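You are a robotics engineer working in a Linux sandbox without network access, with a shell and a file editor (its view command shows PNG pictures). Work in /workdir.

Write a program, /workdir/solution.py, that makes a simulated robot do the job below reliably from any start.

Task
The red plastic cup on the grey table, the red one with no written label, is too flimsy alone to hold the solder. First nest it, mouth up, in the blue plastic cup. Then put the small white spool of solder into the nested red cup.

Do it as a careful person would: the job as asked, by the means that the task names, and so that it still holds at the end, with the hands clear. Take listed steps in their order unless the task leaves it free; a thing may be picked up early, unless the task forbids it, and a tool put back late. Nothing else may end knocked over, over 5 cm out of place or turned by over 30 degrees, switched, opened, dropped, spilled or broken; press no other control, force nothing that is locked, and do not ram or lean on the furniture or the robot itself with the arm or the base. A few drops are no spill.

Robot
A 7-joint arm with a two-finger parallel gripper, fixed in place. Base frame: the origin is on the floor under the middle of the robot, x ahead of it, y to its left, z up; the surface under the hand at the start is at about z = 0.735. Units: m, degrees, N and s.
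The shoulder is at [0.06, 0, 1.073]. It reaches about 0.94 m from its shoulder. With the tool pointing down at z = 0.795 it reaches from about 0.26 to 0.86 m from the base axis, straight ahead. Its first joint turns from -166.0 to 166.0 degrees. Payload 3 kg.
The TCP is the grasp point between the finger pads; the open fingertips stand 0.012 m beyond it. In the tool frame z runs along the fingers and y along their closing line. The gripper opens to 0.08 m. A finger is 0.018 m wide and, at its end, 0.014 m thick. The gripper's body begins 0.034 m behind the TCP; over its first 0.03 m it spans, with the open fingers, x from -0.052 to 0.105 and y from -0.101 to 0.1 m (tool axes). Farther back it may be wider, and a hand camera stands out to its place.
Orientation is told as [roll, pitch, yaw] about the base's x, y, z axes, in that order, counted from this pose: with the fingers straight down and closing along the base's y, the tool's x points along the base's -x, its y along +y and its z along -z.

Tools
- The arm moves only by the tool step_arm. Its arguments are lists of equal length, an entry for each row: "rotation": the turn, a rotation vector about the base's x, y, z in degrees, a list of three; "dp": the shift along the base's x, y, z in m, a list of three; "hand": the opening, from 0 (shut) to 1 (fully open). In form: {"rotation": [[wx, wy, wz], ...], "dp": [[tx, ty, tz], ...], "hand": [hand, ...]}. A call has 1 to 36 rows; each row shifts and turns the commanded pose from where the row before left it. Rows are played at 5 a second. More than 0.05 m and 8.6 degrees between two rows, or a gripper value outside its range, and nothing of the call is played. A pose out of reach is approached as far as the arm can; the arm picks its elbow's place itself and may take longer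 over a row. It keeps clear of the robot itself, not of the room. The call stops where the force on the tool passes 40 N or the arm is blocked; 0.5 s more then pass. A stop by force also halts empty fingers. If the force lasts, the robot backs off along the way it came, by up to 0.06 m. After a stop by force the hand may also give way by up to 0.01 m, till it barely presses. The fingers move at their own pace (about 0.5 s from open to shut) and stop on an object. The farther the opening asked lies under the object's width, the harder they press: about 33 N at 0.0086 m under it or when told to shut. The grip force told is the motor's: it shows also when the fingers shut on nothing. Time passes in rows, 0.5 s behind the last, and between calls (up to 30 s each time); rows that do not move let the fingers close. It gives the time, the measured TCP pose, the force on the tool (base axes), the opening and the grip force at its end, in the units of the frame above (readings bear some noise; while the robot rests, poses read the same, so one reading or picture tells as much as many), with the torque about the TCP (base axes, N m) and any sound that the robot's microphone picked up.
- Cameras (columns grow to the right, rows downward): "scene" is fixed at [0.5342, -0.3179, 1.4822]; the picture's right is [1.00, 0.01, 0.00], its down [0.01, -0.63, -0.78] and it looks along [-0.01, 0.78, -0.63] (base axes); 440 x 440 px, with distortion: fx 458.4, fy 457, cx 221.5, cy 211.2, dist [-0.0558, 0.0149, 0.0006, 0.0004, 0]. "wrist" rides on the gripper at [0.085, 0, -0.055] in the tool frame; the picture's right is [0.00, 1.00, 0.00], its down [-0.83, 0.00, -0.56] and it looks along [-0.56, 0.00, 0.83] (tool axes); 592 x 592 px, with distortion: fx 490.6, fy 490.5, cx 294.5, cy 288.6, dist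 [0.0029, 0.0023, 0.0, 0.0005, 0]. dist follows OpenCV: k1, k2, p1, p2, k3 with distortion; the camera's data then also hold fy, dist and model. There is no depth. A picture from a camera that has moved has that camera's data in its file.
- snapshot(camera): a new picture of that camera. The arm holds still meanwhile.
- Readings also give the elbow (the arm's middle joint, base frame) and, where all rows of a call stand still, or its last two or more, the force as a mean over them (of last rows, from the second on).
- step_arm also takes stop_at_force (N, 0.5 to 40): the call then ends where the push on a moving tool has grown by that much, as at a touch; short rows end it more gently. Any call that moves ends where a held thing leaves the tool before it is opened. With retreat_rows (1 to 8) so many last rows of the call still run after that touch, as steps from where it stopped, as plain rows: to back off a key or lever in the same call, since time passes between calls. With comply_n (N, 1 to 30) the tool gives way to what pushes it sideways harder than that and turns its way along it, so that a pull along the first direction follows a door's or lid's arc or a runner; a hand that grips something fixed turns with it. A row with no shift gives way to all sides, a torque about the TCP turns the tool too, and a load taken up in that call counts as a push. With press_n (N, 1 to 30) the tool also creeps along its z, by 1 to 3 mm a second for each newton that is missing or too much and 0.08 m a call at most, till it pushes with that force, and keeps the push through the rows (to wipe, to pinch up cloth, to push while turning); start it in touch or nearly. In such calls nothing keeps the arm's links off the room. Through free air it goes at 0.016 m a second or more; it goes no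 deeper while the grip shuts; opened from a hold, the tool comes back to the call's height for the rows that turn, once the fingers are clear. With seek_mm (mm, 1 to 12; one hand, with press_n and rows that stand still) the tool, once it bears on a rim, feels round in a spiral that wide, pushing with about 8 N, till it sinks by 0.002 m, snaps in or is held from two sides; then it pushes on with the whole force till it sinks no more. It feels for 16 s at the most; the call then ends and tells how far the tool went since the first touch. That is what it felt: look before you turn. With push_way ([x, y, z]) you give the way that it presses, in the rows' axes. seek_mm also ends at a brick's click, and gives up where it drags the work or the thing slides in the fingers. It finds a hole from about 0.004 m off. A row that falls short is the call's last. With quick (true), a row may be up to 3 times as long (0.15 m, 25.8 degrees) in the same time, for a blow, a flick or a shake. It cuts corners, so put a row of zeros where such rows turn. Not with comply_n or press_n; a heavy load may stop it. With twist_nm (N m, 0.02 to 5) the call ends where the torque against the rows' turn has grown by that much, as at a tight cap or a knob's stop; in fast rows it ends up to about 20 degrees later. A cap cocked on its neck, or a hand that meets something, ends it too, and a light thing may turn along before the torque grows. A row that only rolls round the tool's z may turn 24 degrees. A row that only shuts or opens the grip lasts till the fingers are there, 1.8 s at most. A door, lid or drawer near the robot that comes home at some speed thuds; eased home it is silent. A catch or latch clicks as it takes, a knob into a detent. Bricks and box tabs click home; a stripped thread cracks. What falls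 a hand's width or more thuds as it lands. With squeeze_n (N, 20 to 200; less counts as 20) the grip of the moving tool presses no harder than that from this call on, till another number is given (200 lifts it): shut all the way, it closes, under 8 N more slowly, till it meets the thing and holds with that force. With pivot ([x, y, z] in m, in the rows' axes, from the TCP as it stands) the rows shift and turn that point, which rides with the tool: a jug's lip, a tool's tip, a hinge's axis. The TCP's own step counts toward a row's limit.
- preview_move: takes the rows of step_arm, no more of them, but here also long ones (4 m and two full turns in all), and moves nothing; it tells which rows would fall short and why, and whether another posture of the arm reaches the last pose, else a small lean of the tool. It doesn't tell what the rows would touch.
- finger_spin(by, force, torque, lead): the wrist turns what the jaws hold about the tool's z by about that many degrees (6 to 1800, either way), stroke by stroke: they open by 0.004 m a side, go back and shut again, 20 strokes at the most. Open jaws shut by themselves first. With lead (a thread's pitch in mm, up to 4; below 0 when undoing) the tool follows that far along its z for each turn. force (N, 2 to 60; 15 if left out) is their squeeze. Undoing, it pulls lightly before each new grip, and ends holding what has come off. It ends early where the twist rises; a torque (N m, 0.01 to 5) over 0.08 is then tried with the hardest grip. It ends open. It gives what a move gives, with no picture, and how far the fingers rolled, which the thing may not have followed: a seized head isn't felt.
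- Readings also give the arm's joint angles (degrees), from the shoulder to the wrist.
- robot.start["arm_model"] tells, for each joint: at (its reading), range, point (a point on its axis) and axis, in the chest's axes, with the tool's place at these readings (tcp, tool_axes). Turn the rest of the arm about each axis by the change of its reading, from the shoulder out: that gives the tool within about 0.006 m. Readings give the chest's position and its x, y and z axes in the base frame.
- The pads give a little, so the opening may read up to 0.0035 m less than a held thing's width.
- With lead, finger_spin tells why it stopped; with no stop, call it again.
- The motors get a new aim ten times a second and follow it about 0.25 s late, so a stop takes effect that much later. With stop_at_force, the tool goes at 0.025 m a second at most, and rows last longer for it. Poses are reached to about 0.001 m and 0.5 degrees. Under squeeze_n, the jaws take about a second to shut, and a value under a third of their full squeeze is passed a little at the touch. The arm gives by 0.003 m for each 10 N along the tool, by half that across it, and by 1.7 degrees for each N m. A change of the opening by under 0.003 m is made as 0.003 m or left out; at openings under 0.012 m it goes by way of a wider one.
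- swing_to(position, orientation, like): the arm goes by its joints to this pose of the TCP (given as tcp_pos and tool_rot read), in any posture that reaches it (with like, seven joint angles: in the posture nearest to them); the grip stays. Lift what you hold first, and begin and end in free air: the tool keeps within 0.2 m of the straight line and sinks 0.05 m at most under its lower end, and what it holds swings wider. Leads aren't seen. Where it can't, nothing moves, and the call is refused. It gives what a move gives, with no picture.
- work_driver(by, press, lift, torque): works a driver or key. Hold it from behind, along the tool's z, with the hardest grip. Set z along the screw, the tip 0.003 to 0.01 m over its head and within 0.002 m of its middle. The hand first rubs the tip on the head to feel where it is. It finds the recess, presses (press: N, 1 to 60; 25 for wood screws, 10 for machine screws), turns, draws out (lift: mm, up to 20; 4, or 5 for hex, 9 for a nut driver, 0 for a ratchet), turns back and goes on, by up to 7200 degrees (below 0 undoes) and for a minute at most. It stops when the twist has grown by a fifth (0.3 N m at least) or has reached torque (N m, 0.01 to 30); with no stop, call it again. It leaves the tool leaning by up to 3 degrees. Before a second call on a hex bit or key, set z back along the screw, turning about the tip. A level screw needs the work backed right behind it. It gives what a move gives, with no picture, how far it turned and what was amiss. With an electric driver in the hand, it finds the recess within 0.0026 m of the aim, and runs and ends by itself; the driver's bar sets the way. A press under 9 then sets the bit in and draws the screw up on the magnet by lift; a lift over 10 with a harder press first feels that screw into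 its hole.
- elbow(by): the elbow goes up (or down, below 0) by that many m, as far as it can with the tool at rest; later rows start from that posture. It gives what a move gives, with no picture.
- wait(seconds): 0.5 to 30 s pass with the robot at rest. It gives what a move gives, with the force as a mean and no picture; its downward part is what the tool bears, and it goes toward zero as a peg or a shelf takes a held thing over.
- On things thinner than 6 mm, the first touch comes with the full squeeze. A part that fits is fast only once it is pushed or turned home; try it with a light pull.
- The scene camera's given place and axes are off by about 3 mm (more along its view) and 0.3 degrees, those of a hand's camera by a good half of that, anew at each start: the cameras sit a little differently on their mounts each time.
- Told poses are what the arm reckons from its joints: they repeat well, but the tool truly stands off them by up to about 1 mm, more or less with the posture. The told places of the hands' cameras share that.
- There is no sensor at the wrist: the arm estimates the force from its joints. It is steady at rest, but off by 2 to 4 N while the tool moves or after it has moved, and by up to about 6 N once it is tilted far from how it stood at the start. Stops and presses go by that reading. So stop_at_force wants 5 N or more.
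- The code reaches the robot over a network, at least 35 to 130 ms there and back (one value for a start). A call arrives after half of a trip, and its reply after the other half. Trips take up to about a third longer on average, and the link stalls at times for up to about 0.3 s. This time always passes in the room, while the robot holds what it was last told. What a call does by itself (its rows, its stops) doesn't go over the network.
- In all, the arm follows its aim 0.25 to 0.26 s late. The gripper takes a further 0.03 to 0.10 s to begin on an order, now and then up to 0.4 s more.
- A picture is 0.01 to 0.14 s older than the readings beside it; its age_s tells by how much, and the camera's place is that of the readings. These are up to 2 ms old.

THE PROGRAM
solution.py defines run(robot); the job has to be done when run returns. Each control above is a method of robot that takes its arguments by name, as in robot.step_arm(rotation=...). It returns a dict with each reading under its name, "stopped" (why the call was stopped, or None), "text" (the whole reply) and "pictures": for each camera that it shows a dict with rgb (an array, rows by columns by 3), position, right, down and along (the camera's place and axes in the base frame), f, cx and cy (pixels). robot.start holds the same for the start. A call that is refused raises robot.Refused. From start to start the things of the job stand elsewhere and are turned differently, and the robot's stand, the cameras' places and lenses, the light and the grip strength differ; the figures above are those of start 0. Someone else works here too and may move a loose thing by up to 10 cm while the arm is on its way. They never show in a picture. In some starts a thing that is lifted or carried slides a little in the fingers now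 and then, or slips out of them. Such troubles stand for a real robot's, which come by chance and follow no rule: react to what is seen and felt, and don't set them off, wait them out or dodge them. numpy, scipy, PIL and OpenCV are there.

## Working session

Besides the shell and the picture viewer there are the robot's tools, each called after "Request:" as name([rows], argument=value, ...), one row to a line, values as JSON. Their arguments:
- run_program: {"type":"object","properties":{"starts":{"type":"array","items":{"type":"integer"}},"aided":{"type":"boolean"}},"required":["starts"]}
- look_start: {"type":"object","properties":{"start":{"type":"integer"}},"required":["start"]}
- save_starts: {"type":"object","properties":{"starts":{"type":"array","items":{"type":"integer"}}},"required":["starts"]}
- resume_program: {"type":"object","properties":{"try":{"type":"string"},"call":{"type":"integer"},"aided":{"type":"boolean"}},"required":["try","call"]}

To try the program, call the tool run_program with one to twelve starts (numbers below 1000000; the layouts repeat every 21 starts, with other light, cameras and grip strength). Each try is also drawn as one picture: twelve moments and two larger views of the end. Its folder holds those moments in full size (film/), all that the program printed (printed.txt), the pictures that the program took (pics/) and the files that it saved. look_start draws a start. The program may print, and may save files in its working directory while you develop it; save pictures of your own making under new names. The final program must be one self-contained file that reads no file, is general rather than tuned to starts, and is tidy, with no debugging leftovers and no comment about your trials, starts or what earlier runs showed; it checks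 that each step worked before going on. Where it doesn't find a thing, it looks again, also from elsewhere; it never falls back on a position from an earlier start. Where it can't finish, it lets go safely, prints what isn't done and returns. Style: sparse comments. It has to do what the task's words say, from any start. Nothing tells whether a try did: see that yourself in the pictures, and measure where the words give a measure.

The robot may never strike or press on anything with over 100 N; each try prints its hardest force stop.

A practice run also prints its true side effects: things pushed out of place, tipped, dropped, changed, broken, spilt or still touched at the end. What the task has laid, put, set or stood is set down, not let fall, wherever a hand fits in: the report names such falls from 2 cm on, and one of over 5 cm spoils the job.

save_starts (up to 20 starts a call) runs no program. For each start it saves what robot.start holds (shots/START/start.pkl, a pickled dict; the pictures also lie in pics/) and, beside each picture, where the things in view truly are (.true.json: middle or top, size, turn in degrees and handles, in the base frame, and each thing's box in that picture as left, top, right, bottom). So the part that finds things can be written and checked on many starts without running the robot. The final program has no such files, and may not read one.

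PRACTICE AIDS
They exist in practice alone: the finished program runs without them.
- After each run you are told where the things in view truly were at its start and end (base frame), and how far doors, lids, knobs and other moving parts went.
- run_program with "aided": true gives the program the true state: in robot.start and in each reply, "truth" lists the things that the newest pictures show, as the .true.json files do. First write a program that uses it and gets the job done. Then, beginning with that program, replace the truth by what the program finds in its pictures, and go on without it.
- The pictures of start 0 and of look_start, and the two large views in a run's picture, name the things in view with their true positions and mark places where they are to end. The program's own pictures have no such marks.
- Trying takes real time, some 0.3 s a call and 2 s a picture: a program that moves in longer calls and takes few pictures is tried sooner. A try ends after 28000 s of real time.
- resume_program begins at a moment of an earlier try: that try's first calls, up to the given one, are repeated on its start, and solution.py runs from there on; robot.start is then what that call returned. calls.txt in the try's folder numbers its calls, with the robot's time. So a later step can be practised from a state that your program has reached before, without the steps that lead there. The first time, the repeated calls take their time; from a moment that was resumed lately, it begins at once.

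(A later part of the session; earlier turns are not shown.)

```bash
cd /workdir && ls && cat dev/base.py && cat dev/mont.py && ls runs | head -80 && ls runs/009_start42 runs/009_start42/pics
```

```text
dev
ov.py
pics
runs
shots
solution.py
start0
import numpy as np, pickle
from scipy.spatial.transform import Rotation as Rot
R0=np.diag([-1.,1,-1])
def rpy2R(r): return Rot.from_euler('xyz',r,degrees=True).as_matrix()@R0
class A:
    def __init__(s,robot):
        s.r=robot; s.last=robot.start; s.hand=min(1,robot.start['width']/.08); s.n=0; s.truth={}
        s.log=open("log.txt","w",buffering=1); s.note(robot.start)
    def note(s,o):
        s.last=o
        for t in o.get('truth',[]) or []:
            if isinstance(t,dict): s.truth[t['name']]=t
    @property
    def p(s): return np.array(s.last['tcp_pos'])
    @property
    def R(s): return rpy2R(s.last['tool_rot'])
    def show(s,tag):
        import sys; sys.stdout=s.log
        o=s.last; print(tag,o['time_s'],o['tcp_pos'],o['tool_rot'],'F',o['force'],'T',o['wrist_torque'],'w',o['width'],o['grip_force'],o['joint angles'],o['stopped'],list(o.get('pictures',{})), o.get('sound'))
    def move(s,p=None,R=None,hand=None,step=.04,tag='move',**k):
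        p=s.p if p is None else np.array(p,float); R=s.R if R is None else R
        if hand is not None: s.hand=hand
        d=p-s.p; w=Rot.from_matrix(R@s.R.T).as_rotvec(degrees=True)
        n=int(max(1,np.ceil(np.linalg.norm(d)/step),np.ceil(np.linalg.norm(w)/8)))
        for i in range(0,n,36):
            m=min(36,n-i)
            s.note(s.r.step_arm(rotation=[list(w/n)]*m,dp=[list(d/n)]*m,hand=[s.hand]*m,**k))
            if s.last['stopped']: break
        s.show(tag)
    def grip(s,h,n=3,**k):
        s.hand=h; s.note(s.r.step_arm(rotation=[[0,0,0]]*n,dp=[[0,0,0]]*n,hand=[h]*n,**k)); s.show('grip')
    def snap(s,cam='wrist'):
        o=s.r.snapshot(camera=cam); 
        for t in o.get('truth',[]) or []:
            if isinstance(t,dict): s.truth[t['name']]=t
        pickle.dump(dict(o=o,last={k:v for k,v in s.last.items() if k!='pictures'}),open(f'snap{s.n:02d}.pkl','wb')); s.n+=1
        print('snap',s.n-1,cam,[(t['name'][:5],t['centre'],t.get('tilt')) for t in s.truth.values() if t['name'][:4] in('tape','blue','sold')])
        return o
import sys,cv2,numpy as np
out=sys.argv[1]; cols=int(sys.argv[2]); sz=int(sys.argv[3]); fs=sys.argv[4:]
ims=[]
for f in fs:
    im=cv2.resize(cv2.imread(f),(sz,sz),interpolation=cv2.INTER_AREA if sz<440 else cv2.INTER_CUBIC); cv2.putText(im,f.split('/')[-1][:-4],(5,18),0,.55,(0,255,0),2); ims.append(im)
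while len(ims)%cols: ims.append(np.zeros_like(ims[0]))
cv2.imwrite(out,np.vstack([np.hstack(ims[i:i+cols]) for i in range(0,len(ims),cols)]))
003_start16
004_start16
005_start16
006_start16
007_start9
008_start100
008_start114
008_start121
008_start135
008_start16
008_start30
008_start37
008_start51
008_start58
008_start72
008_start79
008_start93
009_start42
009_start43
009_start44
009_start46
009_start48
009_start49
009_start53
009_start57
runs/009_start42:
calls.txt
film
film.png
log.txt
pics
printed.txt
snap00.pkl
snap01.pkl
snap02.pkl
snap03.pkl
solution.py

runs/009_start42/pics:
000_scene.json
000_scene.png
000_wrist.json
000_wrist.png
003_wrist.json
003_wrist.png
006_wrist.json
006_wrist.png
008_wrist.json
008_wrist.png
009_scene.json
009_scene.png
```

```bash
cd /workdir && cat solution.py | tail -60; python3 -c "
import pickle
s=pickle.load(open('shots/0/start.pkl','rb'))
print(s.keys())
import pprint
pprint.pprint(s['arm_model'])
for k,v in s.items():
    if k not in('pictures','arm_model'): print(k,v)
print({k:(v if k!='rgb' else v.shape) for k,v in s['pictures']['scene'].items()})
"; cat shots/0/pics/000_scene.true.json
```

```text
import numpy as np, pickle
from scipy.spatial.transform import Rotation as Rot
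R0=np.diag([-1.,1,-1])
def rpy2R(r): return Rot.from_euler('xyz',r,degrees=True).as_matrix()@R0
class A:
    def __init__(s,robot):
        s.r=robot; s.last=robot.start; s.hand=min(1,robot.start['width']/.08); s.n=0; s.truth={}
        s.log=open("log.txt","w",buffering=1); s.note(robot.start)
    def note(s,o):
        s.last=o
        for t in o.get('truth',[]) or []:
            if isinstance(t,dict): s.truth[t['name']]=t
    @property
    def p(s): return np.array(s.last['tcp_pos'])
    @property
    def R(s): return rpy2R(s.last['tool_rot'])
    def show(s,tag):
        import sys; sys.stdout=s.log
        o=s.last; print(tag,o['time_s'],o['tcp_pos'],o['tool_rot'],'F',o['force'],'T',o['wrist_torque'],'w',o['width'],o['grip_force'],o['joint angles'],o['stopped'],list(o.get('pictures',{})), o.get('sound'))
    def move(s,p=None,R=None,hand=None,step=.04,tag='move',**k):
        p=s.p if p is None else np.array(p,float); R=s.R if R is None else R
        if hand is not None: s.hand=hand
        d=p-s.p; w=Rot.from_matrix(R@s.R.T).as_rotvec(degrees=True)
        n=int(max(1,np.ceil(np.linalg.norm(d)/step),np.ceil(np.linalg.norm(w)/8)))
        for i in range(0,n,36):
            m=min(36,n-i)
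            s.note(s.r.step_arm(rotation=[list(w/n)]*m,dp=[list(d/n)]*m,hand=[s.hand]*m,**k))
            if s.last['stopped']: break
        s.show(tag)
    def grip(s,h,n=3,**k):
        s.hand=h; s.note(s.r.step_arm(rotation=[[0,0,0]]*n,dp=[[0,0,0]]*n,hand=[h]*n,**k)); s.show('grip')
    def snap(s,cam='wrist'):
        o=s.r.snapshot(camera=cam); 
        for t in o.get('truth',[]) or []:
            if isinstance(t,dict): s.truth[t['name']]=t
        pickle.dump(dict(o=o,last={k:v for k,v in s.last.items() if k!='pictures'}),open(f'snap{s.n:02d}.pkl','wb')); s.n+=1
        print('snap',s.n-1,cam,[(t['name'][:5],t['centre'],t.get('tilt')) for t in s.truth.values() if t['name'][:4] in('tape','blue','sold')])
        return o
def run(robot):
    a=A(robot)
    T=lambda n: np.array([t for k,t in a.truth.items() if k.startswith(n)][0]['centre'])
    az=np.mean([np.degrees(np.arctan2(T(n)[1],T(n)[0]-.06)) for n in ('tape','blue','sold')])
    a.move([a.p[0],a.p[1],1.3])
    for d in (35,0,-35):
        t=az+d
        a.move([.06+.36*np.cos(np.radians(t)),.36*np.sin(np.radians(t)),1.38],rpy2R([0,0,t])); a.snap()
    a.snap('scene')
dict_keys(['stopped', 'text', 'time_s', 'tcp_pos', 'tool_rot', 'force', 'wrist_torque', 'width', 'grip_force', 'joint angles', 'elbow', 'chest position', 'chest axes', 'pictures', 'arm_model'])
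{'at': [48.51, -10.85, 1.26, 117.69, 0.24, 73.16, 49.68],
 'axis': [[0.0, 0.0, 1.0],
          [-0.749, 0.6625, 0.0],
          [-0.1247, -0.141, 0.9821],
          [-0.7631, 0.6463, -0.0041],
          [0.6194, 0.7296, -0.2899],
          [-0.7623, 0.6472, -0.0001],
          [-0.0001, -0.0002, -1.0]],
 'point': [[0.06, 0.0, 0.0],
           [0.06, 0.0, 0.0],
           [0.0206, -0.0445, 0.3104],
           [0.0729, 0.0173, 0.3259],
           [0.326, 0.3159, 0.2935],
           [0.326, 0.3159, 0.2935],
           [0.3829, 0.383, 0.1865]],
 'range': [[-164.0, 164.0],
           [-99.0, 99.0],
           [-164.0, 164.0],
           [6.0, 174.0],
           [-164.0, 164.0],
           [-33.0, 179.0],
           [-209.0, 119.0]],
 'slides': [False, False, False, False, False, False, False],
 'tcp': [0.3829, 0.383, 0.0865],
 'tool_axes': [[-1.0, 0.0002, 0.0001],
               [0.0002, 1.0, -0.0002],
               [-0.0001, -0.0002, -1.0]]}
stopped None
text time_s: 0.0
tcp_pos: [0.383, 0.3829, 1.1596]
tool_rot: [0.0, 0.0, 0.0]
force: [0.0, 0.0, 0.0]
wrist_torque: [0.0, 0.0, 0.0]
width: 0.08
grip_force: 0.1
joint angles: [48.5, -10.8, 1.3, 117.7, 0.2, 73.2, 49.7]
elbow: [0.0728, 0.017, 1.3991]
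chest position: [-0.0001, 0.0, 1.0729]
chest axes: [[1.0, 0.0, 0.0], [0.0, 1.0, 0.0], [0.0, 0.0, 1.0]]
time_s 0.0
tcp_pos [0.383, 0.3829, 1.1596]
tool_rot [0.0, 0.0, 0.0]
force [0.0, 0.0, 0.0]
wrist_torque [0.0, 0.0, 0.0]
width 0.08
grip_force 0.1
joint angles [48.5, -10.8, 1.3, 117.7, 0.2, 73.2, 49.7]
elbow [0.0728, 0.017, 1.3991]
chest position [-0.0001, 0.0, 1.0729]
chest axes [[1.0, 0.0, 0.0], [0.0, 1.0, 0.0], [0.0, 0.0, 1.0]]
{'position': array([ 0.5342, -0.3179,  1.4822]), 'right': array([1.    , 0.0085, 0.    ]), 'down': array([ 0.0053, -0.6271, -0.779 ]), 'along': array([-0.0066,  0.7789, -0.6271]), 'f': 458.4, 'cx': 221.5, 'cy': 211.2, 'fy': 457.0, 'dist': array([-0.0558,  0.0149,  0.0006,  0.0004,  0.    ]), 'model': 'radial', 'age_s': 0.061, 'rgb': (440, 440, 3)}
{"time_s": 0.0, "things": [{"name": "taped plastic cup", "centre": [0.723, 0.219, 0.795], "size": [0.104, 0.097, 0.12], "yaw": -45.0, "tilt": 0, "foot_top_z": [0.735, 0.855], "box": [303, 278, 363, 352]}, {"name": "blue plastic cup", "centre": [0.487, 0.552, 0.795], "size": [0.099, 0.097, 0.12], "yaw": 138.0, "tilt": 0, "foot_top_z": [0.735, 0.855], "box": [186, 175, 228, 233]}, {"name": "solder spool", "centre": [0.607, 0.148, 0.75], "size": [0.058, 0.058, 0.031], "yaw": -15.0, "tilt": 0, "foot_top_z": [0.735, 0.766], "box": [250, 347, 284, 385]}]}
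```

```bash
cd /workdir && fs=""; for s in 42 43 44 46; do for n in 003_wrist 006_wrist 008_wrist 009_scene; do fs="$fs runs/009_start$s/pics/$n.png"; done; done; python3 dev/mont.py pics/m.png 4 440 $fs;  fs=""; for s in 48 49 53 57; do for n in 003_wrist 006_wrist 008_wrist 009_scene; do fs="$fs $(ls runs/009_start$s/pics/*.png | grep -v 000_)"; break; done; done; python3 dev/mont.py pics/m2.png 4 440 $fs
```

```text
[ WARN:0@0.046] global loadsave.cpp:275 findDecoder imread_('runs/009_start43/pics/003_wrist.png'): can't open/read file: check file path/integrity
Traceback (most recent call last):
  File "/workdir/dev/mont.py", line 5, in <module>
    im=cv2.resize(cv2.imread(f),(sz,sz),interpolation=cv2.INTER_AREA if sz<440 else cv2.INTER_CUBIC); cv2.putText(im,f.split('/')[-1][:-4],(5,18),0,.55,(0,255,0),2); ims.append(im)
cv2.error: OpenCV(4.12.0) /io/opencv/modules/imgproc/src/resize.cpp:4208: error: (-215:Assertion failed) !ssize.empty() in function 'resize'
```

View /workdir/pics/m.png

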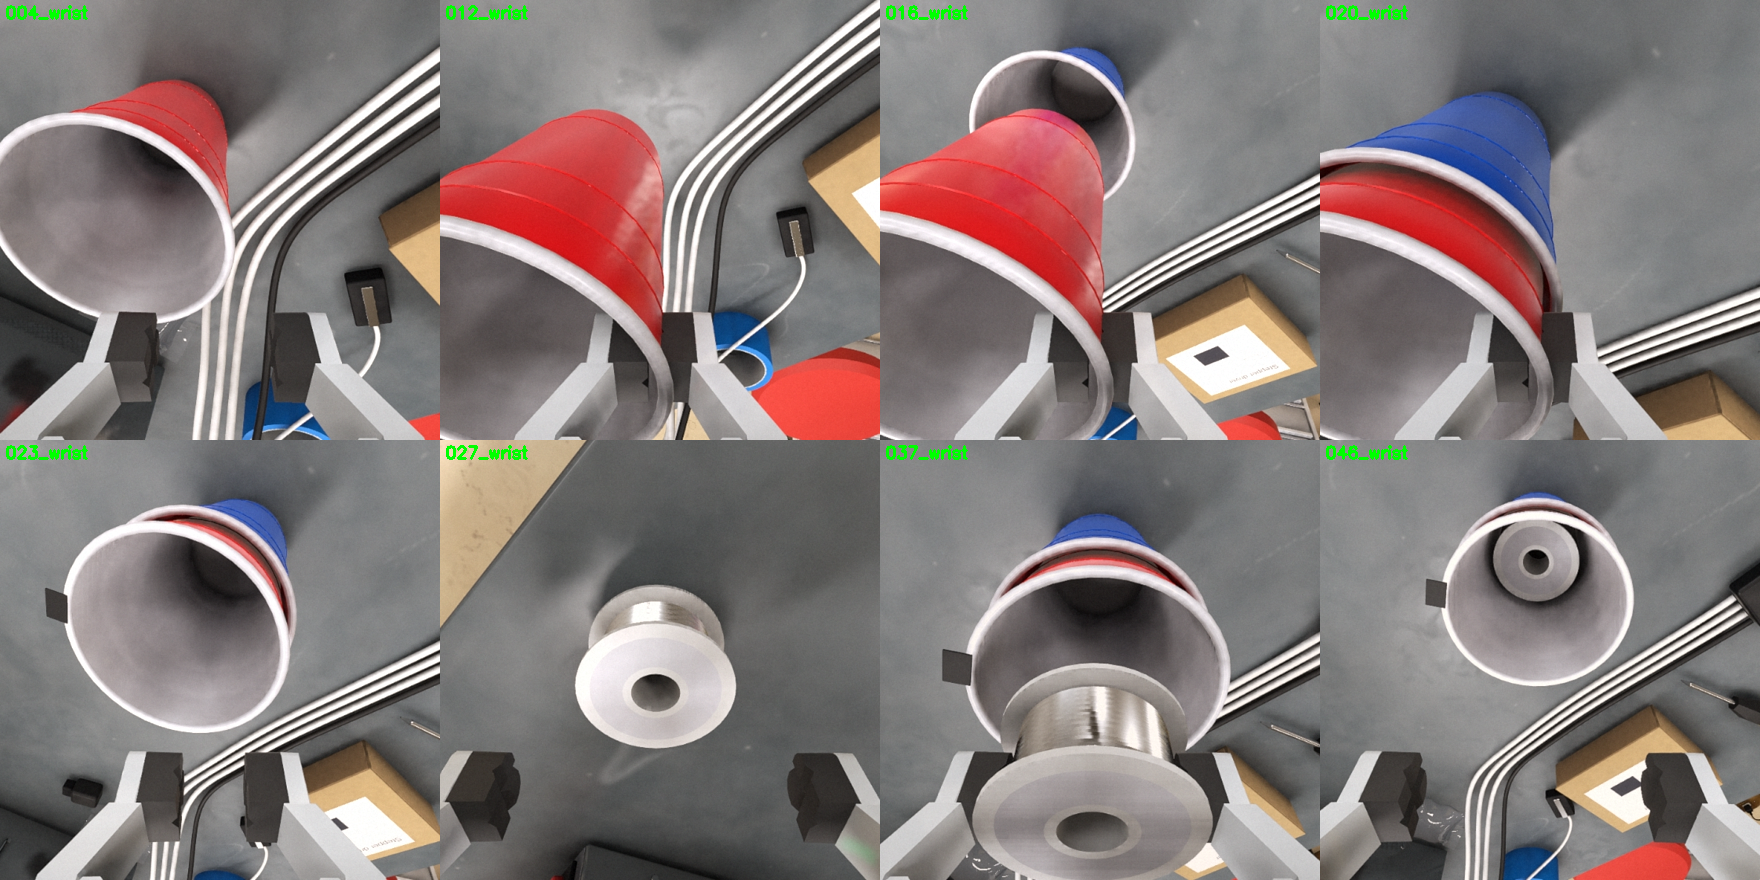

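View /workdir/pics/m2.png

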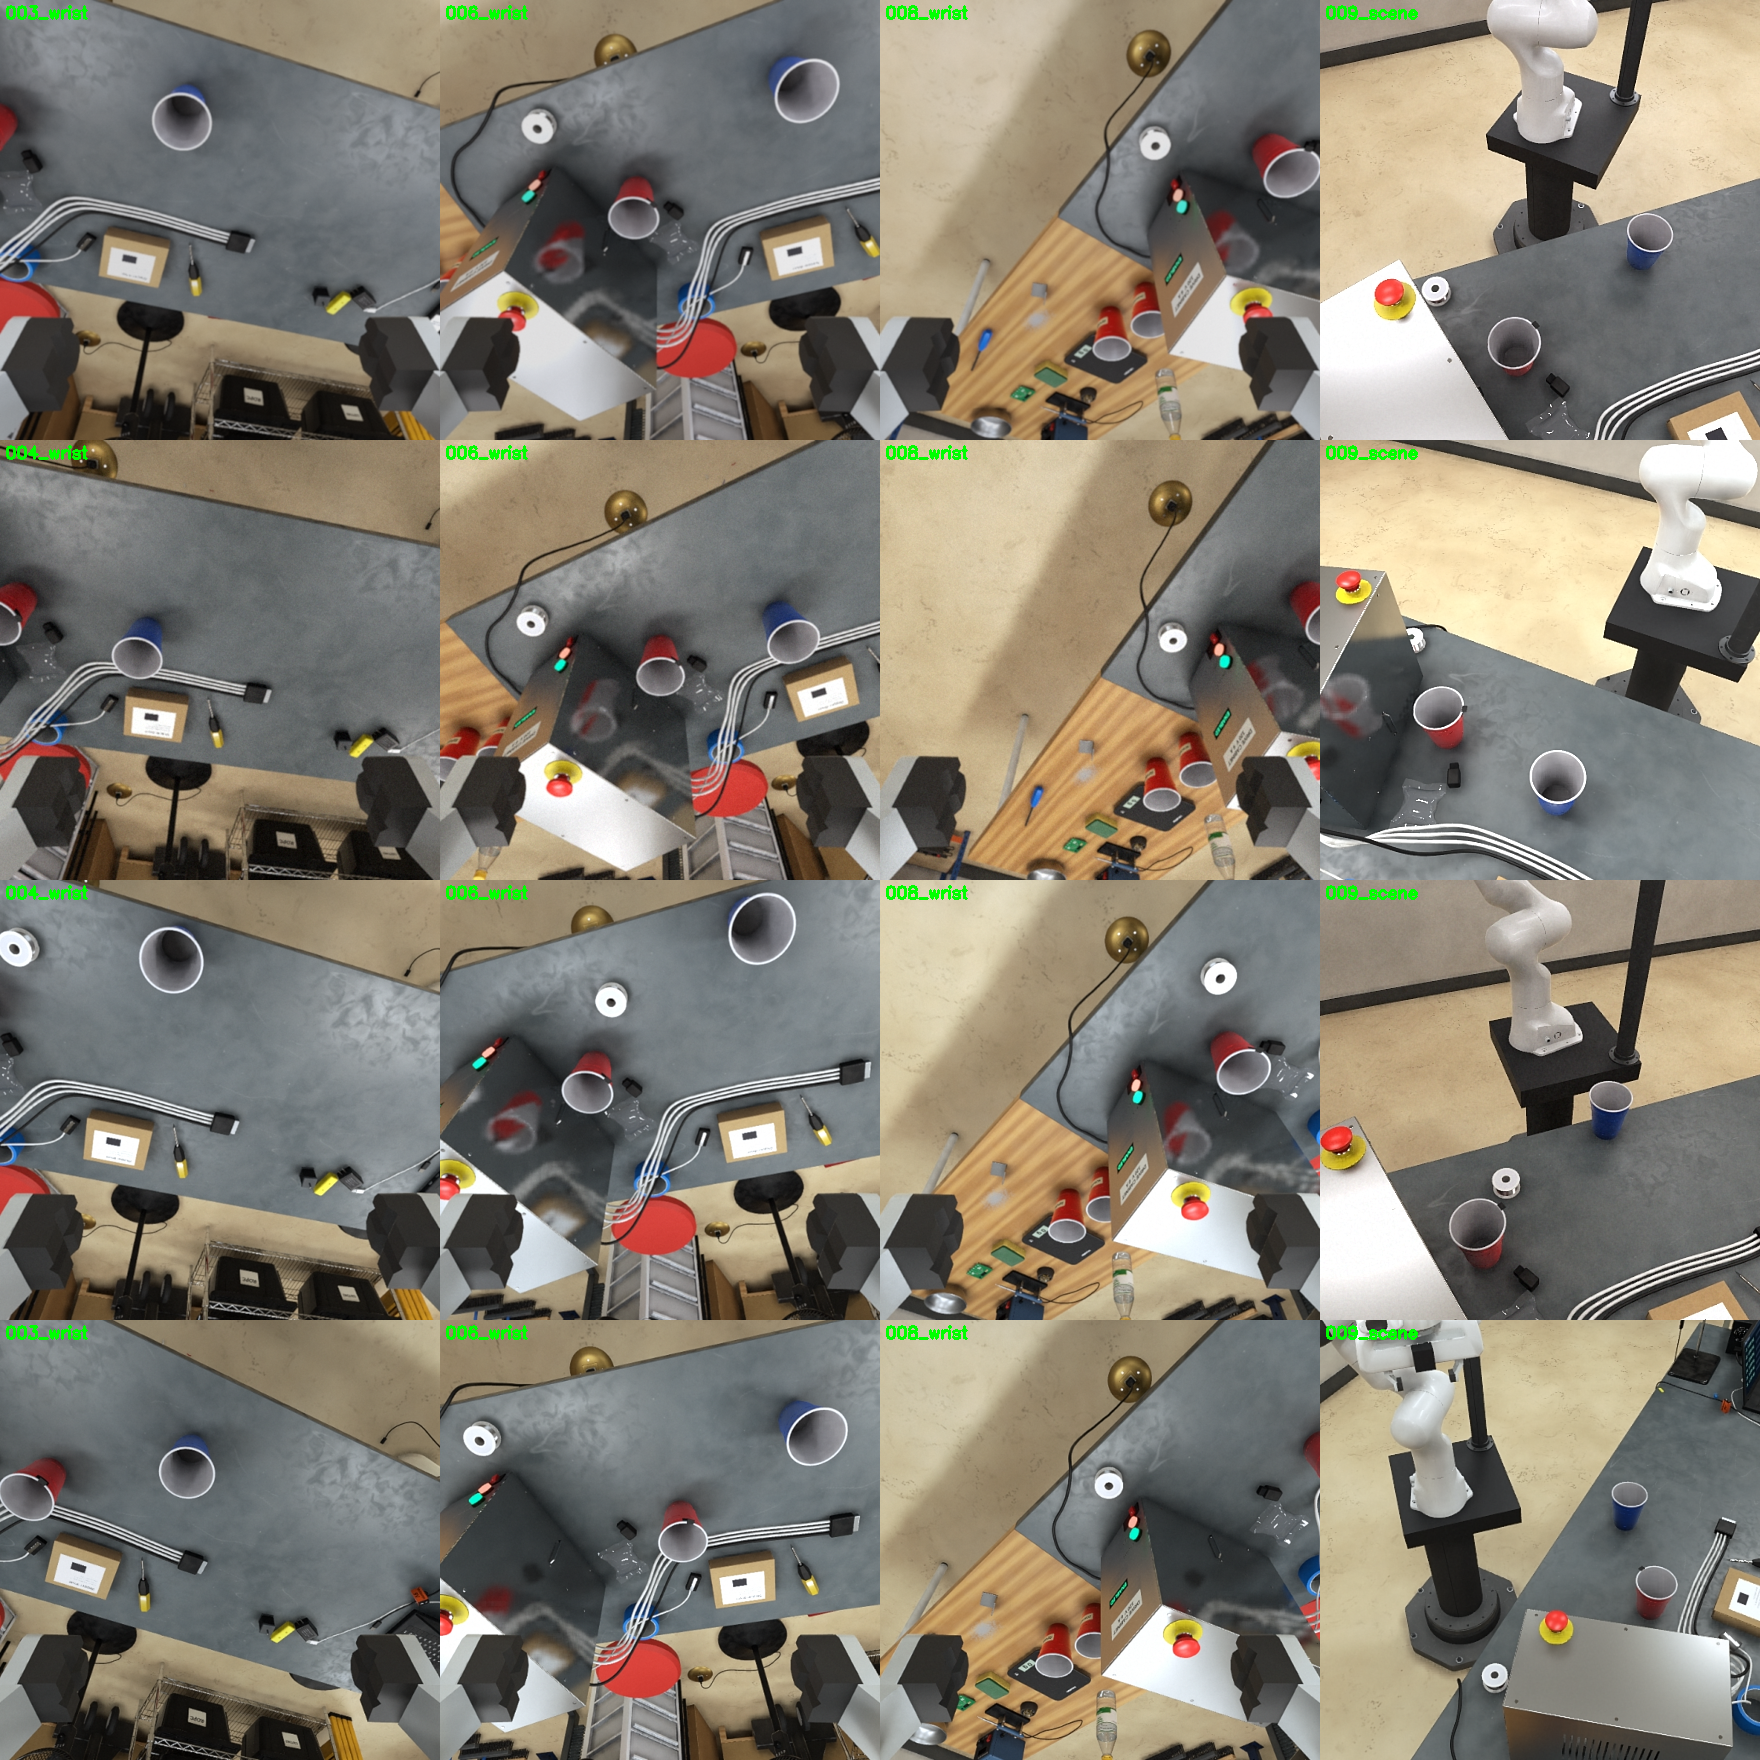

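```bash
cd /workdir && cat > dev/post.py <<'E'
import numpy as np,pickle,glob,re
from scipy.spatial.transform import Rotation as Rot
from scipy.optimize import least_squares
R0=np.diag([-1.,1,-1])
def rpy2R(r): return Rot.from_euler('xyz',r,degrees=True).as_matrix()@R0
def mk(S):
    s=pickle.load(open(f'shots/{S%21}/start.pkl','rb')); return s['arm_model'],np.array(s['chest position'])
def fk(m,c,q):
    R=np.eye(3);t=np.zeros(3);ax=[];pt=[]
    for a,p,d in zip(m['axis'],m['point'],np.radians(q-np.array(m['at']))):
        a=np.array(a)/np.linalg.norm(a);p=np.array(p)+c
        ax.append(R@a);pt.append(R@p+t)
        Q=Rot.from_rotvec(a*d).as_matrix(); t=t+R@(p-Q@p); R=R@Q
    return R@(np.array(m['tcp'])+c)+t,R@np.array(m['tool_axes']).T,np.array(ax),np.array(pt)
for d in sorted(glob.glob('runs/008*')+glob.glob('runs/009*'))[:20:2]:
    S=int(d.split('start')[1]); m,c=mk(S); q0=np.array(m['at']); print(d,q0)
    for f in sorted(glob.glob(d+'/snap*.pkl'))[:14:2]:
        l=pickle.load(open(f,'rb'))['last']; q=np.array(l['joint angles'])
        p,R,ax,pt=fk(m,c,q)
        J=np.vstack([np.cross(ax,p-pt).T,ax.T]); n=np.linalg.svd(J)[2][-1]; n*=np.sign(n[2])
        print('  ',q,'err %.4f'%np.linalg.norm(p-l['tcp_pos']),'n.(q-q0) %.1f'%(n@(q-q0)),'az %.0f'%np.degrees(np.arctan2(p[1],p[0]-.06)), n.round(2))
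E
python3 dev/post.py
```

```text
runs/008_start100 [ 6.6370e+01 -4.6100e+00  2.9000e-01  1.1527e+02  2.0000e-02  6.9320e+01
  6.6650e+01]
   [40.6 46.3  1.8 73.2 -7.9 66.1 45.5] err 0.0007 n.(q-q0) 12.8 az 40 [-0.46  0.01  0.67 -0.01 -0.52  0.04  0.25]
   [40.4 40.6  2.  69.9 -7.4 75.2 44.3] err 0.0007 n.(q-q0) 13.3 az 40 [-0.48  0.01  0.71 -0.01 -0.47  0.04  0.22]
   [53.4 22.6  8.4 98.7 -7.6 66.2 64.9] err 0.0006 n.(q-q0) 16.6 az 60 [-0.62  0.04  0.71 -0.01 -0.29  0.03  0.19]
   [55.5 26.1  6.3 99.3 -7.4 62.  65.3] err 0.0004 n.(q-q0) 13.8 az 60 [-0.6   0.03  0.69 -0.01 -0.34  0.03  0.21]
   [ 24.8  22.5  -9.8 133.7   9.   24.4   7.1] err 0.0009 n.(q-q0) -5.6 az 14 [-0.59 -0.04  0.53  0.01 -0.5  -0.03  0.35]
   [ 55.7  22.4   4.5 110.   -2.3  47.9  61.2] err 0.0006 n.(q-q0) 9.4 az 60 [-0.62  0.02  0.67 -0.   -0.34  0.01  0.22]
   [ 55.7  25.2   4.4 110.8  -2.7  44.2  61.3] err 0.0005 n.(q-q0) 9.1 az 60 [-0.61  0.02  0.64 -0.   -0.39  0.01  0.26]
runs/008_start121 [ 6.6370e+01 -4.6100e+00  2.9000e-01  1.1527e+02  2.0000e-02  6.9320e+01
  6.6650e+01]
   [48.2 46.7 -9.  73.3  0.8 65.8 41.4] err 0.0008 n.(q-q0) -7.5 az 41 [-0.46 -0.05  0.66  0.   -0.53 -0.    0.26]
   [47.5 40.8 -8.7 69.9 -0.2 75.  40.8] err 0.0009 n.(q-q0) -5.3 az 40 [-0.47 -0.05  0.71 -0.   -0.47  0.    0.23]
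   [63.1 22.1 -2.5 99.2 -3.2 65.7 62.2] err 0.0006 n.(q-q0) -0.1 az 60 [-0.62 -0.01  0.71 -0.   -0.29  0.01  0.18]
   [64.2 26.  -3.5 99.3 -2.6 61.7 62.4] err 0.0011 n.(q-q0) -1.8 az 60 [-0.6  -0.02  0.69 -0.   -0.34  0.01  0.21]
   [ 33.4  23.3 -17.5 133.8  16.1  24.6   2.5] err 0.0002 n.(q-q0) -20.1 az 14 [-0.58 -0.08  0.52  0.03 -0.51 -0.06  0.36]
   [ 62.7  17.1  -5.2 118.1   2.1  44.6  56.3] err 0.0005 n.(q-q0) -4.1 az 58 [-0.65 -0.02  0.67  0.   -0.28 -0.01  0.19]
   [ 62.4  20.3  -4.7 118.8   2.5  40.6  56.2] err 0.0003 n.(q-q0) -4.2 az 58 [-0.64 -0.02  0.65  0.   -0.35 -0.01  0.23]
runs/008_start16 [ 6.6370e+01 -4.6100e+00  2.9000e-01  1.1527e+02  2.0000e-02  6.9320e+01
  6.6650e+01]
   [48.2 46.6 -9.  73.5  0.4 65.7 41.7] err 0.0010 n.(q-q0) -7.2 az 41 [-0.46 -0.05  0.66  0.   -0.53 -0.    0.26]
   [47.7 40.7 -8.7 70.1 -0.6 74.8 41.1] err 0.0005 n.(q-q0) -5.1 az 40 [-0.47 -0.05  0.71 -0.   -0.47  0.    0.23]
   [65.  22.4 -4.7 98.8 -2.5 65.9 61.8] err 0.0003 n.(q-q0) -3.4 az 60 [-0.62 -0.02  0.71 -0.   -0.29  0.01  0.18]
   [64.1 26.2 -3.4 99.1 -2.9 61.8 62.6] err 0.0004 n.(q-q0) -1.6 az 60 [-0.6  -0.02  0.69 -0.   -0.34  0.01  0.21]
   [ 33.1  23.3 -17.2 133.7  16.6  24.9   1.8] err 0.0005 n.(q-q0) -19.9 az 14 [-0.58 -0.08  0.53  0.03 -0.5  -0.07  0.35]
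   [ 62.5  17.1  -4.9 118.1   2.2  44.7  56.1] err 0.0005 n.(q-q0) -3.8 az 58 [-0.65 -0.02  0.67  0.   -0.28 -0.01  0.19]
   [ 62.2  20.3  -4.4 118.8   2.5  40.9  55.9] err 0.0006 n.(q-q0) -3.9 az 58 [-0.64 -0.02  0.65  0.   -0.34 -0.01  0.23]
runs/008_start37 [ 6.6370e+01 -4.6100e+00  2.9000e-01  1.1527e+02  2.0000e-02  6.9320e+01
  6.6650e+01]
   [46.5 46.3 -6.5 73.7 -1.3 65.5 42.2] err 0.0008 n.(q-q0) -2.8 az 41 [-0.46 -0.04  0.66 -0.   -0.53  0.01  0.26]
   [45.9 40.6 -6.3 70.1 -2.  74.8 41.5] err 0.0008 n.(q-q0) -1.0 az 40 [-0.48 -0.03  0.71 -0.   -0.47  0.01  0.23]
   [62.9 22.1 -2.3 99.1 -3.3 65.7 62.1] err 0.0011 n.(q-q0) 0.2 az 60 [-0.62 -0.01  0.71 -0.   -0.29  0.01  0.18]
   [62.2 26.  -1.3 99.4 -3.8 61.7 62.9] err 0.0012 n.(q-q0) 1.7 az 60 [-0.6  -0.01  0.69 -0.   -0.34  0.02  0.21]
   [ 34.1  26.6 -15.  127.5  14.1  27.5   8.2] err 0.0010 n.(q-q0) -17.5 az 18 [-0.57 -0.07  0.52  0.02 -0.52 -0.06  0.36]
   [ 62.8  17.6  -5.3 117.5   2.   45.1  56.5] err 0.0006 n.(q-q0) -4.3 az 58 [-0.65 -0.02  0.67  0.   -0.29 -0.01  0.2 ]
   [ 62.4  20.7  -4.8 118.3   2.4  41.2  56.3] err 0.0006 n.(q-q0) -4.3 az 58 [-0.63 -0.02  0.65  0.   -0.35 -0.01  0.24]
runs/008_start58 [ 6.6370e+01 -4.6100e+00  2.9000e-01  1.1527e+02  2.0000e-02  6.9320e+01
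  6.6650e+01]
   [45.  46.1 -4.4 73.8 -2.7 65.4 43.1] err 0.0003 n.(q-q0) 1.1 az 41 [-0.47 -0.02  0.66 -0.   -0.53  0.01  0.26]
   [44.7 40.6 -4.3 69.9 -3.3 75.  42.4] err 0.0007 n.(q-q0) 2.5 az 40 [-0.48 -0.02  0.71 -0.   -0.47  0.02  0.23]
   [59.1 22.2  2.  98.9 -5.  66.  63.5] err 0.0007 n.(q-q0) 6.8 az 60 [-0.62  0.01  0.71 -0.   -0.29  0.02  0.18]
   [60.9 26.1  0.3 99.3 -4.5 61.8 63.7] err 0.0003 n.(q-q0) 4.2 az 60 [-0.6   0.    0.69 -0.   -0.34  0.02  0.21]
   [ 30.2  23.  -14.6 133.9  13.7  24.3   4. ] err 0.0008 n.(q-q0) -15.0 az 14 [-0.58 -0.06  0.52  0.02 -0.5  -0.05  0.36]
   [ 59.   17.4  -1.4 117.6   0.7  44.8  57. ] err 0.0005 n.(q-q0) 1.5 az 58 [-0.65 -0.    0.67  0.   -0.29 -0.    0.19]
   [ 58.8  20.3  -1.1 118.7   0.8  40.8  57.1] err 0.0008 n.(q-q0) 1.4 az 58 [-0.64 -0.    0.65  0.   -0.34 -0.    0.23]
runs/008_start79 [ 6.6370e+01 -4.6100e+00  2.9000e-01  1.1527e+02  2.0000e-02  6.9320e+01
  6.6650e+01]
   [ 53.4  47.6 -16.5  73.3   6.7  65.9  38.4] err 0.0005 n.(q-q0) -21.7 az 41 [-0.45 -0.1   0.66  0.01 -0.54 -0.04  0.26]
   [ 52.6  41.6 -16.2  69.8   4.7  75.1  38.3] err 0.0005 n.(q-q0) -18.6 az 40 [-0.46 -0.09  0.7   0.01 -0.48 -0.02  0.23]
   [ 72.   22.8 -12.6  98.8   0.9  65.9  59.6] err 0.0003 n.(q-q0) -15.6 az 60 [-0.61 -0.05  0.7   0.   -0.3  -0.    0.19]
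   [ 72.4  26.6 -12.8  99.2   1.9  61.9  59.5] err 0.0008 n.(q-q0) -16.7 az 60 [-0.6  -0.06  0.69  0.   -0.35 -0.01  0.22]
   [ 44.6  20.9 -24.2 139.6  22.5  22.8   1.3] err 0.0003 n.(q-q0) -32.0 az 17 [-0.58 -0.1   0.52  0.04 -0.5  -0.09  0.35]
   [ 74.5  18.  -17.4 117.5   7.7  45.5  52.8] err 0.0008 n.(q-q0) -23.0 az 58 [-0.64 -0.06  0.67  0.01 -0.3  -0.03  0.2 ]
   [ 73.6  21.2 -16.3 118.4   9.1  41.5  51.9] err 0.0008 n.(q-q0) -22.8 az 58 [-0.63 -0.07  0.64  0.01 -0.36 -0.03  0.24]
runs/009_start42 [ 48.51 -10.85   1.26 117.69   0.24  73.16  49.68]
   [ 44.6 -27.7  12.1  99.    5.5 108.1  -6.5] err 0.0004 n.(q-q0) 28.0 az 64 [-0.79 -0.08  0.48 -0.01  0.25  0.03 -0.28]
   [ 17.9 -28.4 -15.2  99.2  -7.4 108.2   8.4] err 0.0009 n.(q-q0) 22.8 az -6 [-0.79  0.1   0.47  0.01  0.26 -0.04 -0.29]
runs/009_start44 [ 37.49 -15.09   1.53 129.77   0.38  65.32  38.85]
   [149.7 -33.1 -27.8  98.7 -16.2 110.5  17.7] err 0.0004 n.(q-q0) -104.9 az 102 [-0.77  0.21  0.37  0.03  0.3  -0.12 -0.35]
   [110.3 -45.2 -38.2  96.3 -29.7 118.6  34.1] err 0.0003 n.(q-q0) -90.0 az 32 [-0.69  0.37  0.09  0.06  0.36 -0.27 -0.42]
runs/009_start48 [ 4.2700e+01 -2.0950e+01  3.0000e-01  1.3252e+02  1.2000e-01  6.8470e+01
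  4.3020e+01]
   [ 43.6 -27.7  11.   99.2   5.3 107.7  -6.2] err 0.0009 n.(q-q0) 21.5 az 61 [-0.79 -0.07  0.48 -0.01  0.25  0.03 -0.28]
   [ 16.7 -28.5 -16.   99.   -7.7 108.5   8.9] err 0.0005 n.(q-q0) 17.7 az -9 [-0.79  0.11  0.47  0.01  0.26 -0.05 -0.29]
runs/009_start53 [ 60.12  -4.88   1.77 118.12   0.15  66.73  61.82]
   [163.9 -38.4 -30.1 100.8 -19.7 112.7  25.9] err 0.0003 n.(q-q0) -96.5 az 108 [-0.75  0.26  0.29  0.04  0.32 -0.16 -0.39]
   [117.7 -45.  -37.7  96.9 -29.  117.7  33.6] err 0.0004 n.(q-q0) -71.7 az 41 [-0.69  0.36  0.11  0.06  0.36 -0.26 -0.42]
```

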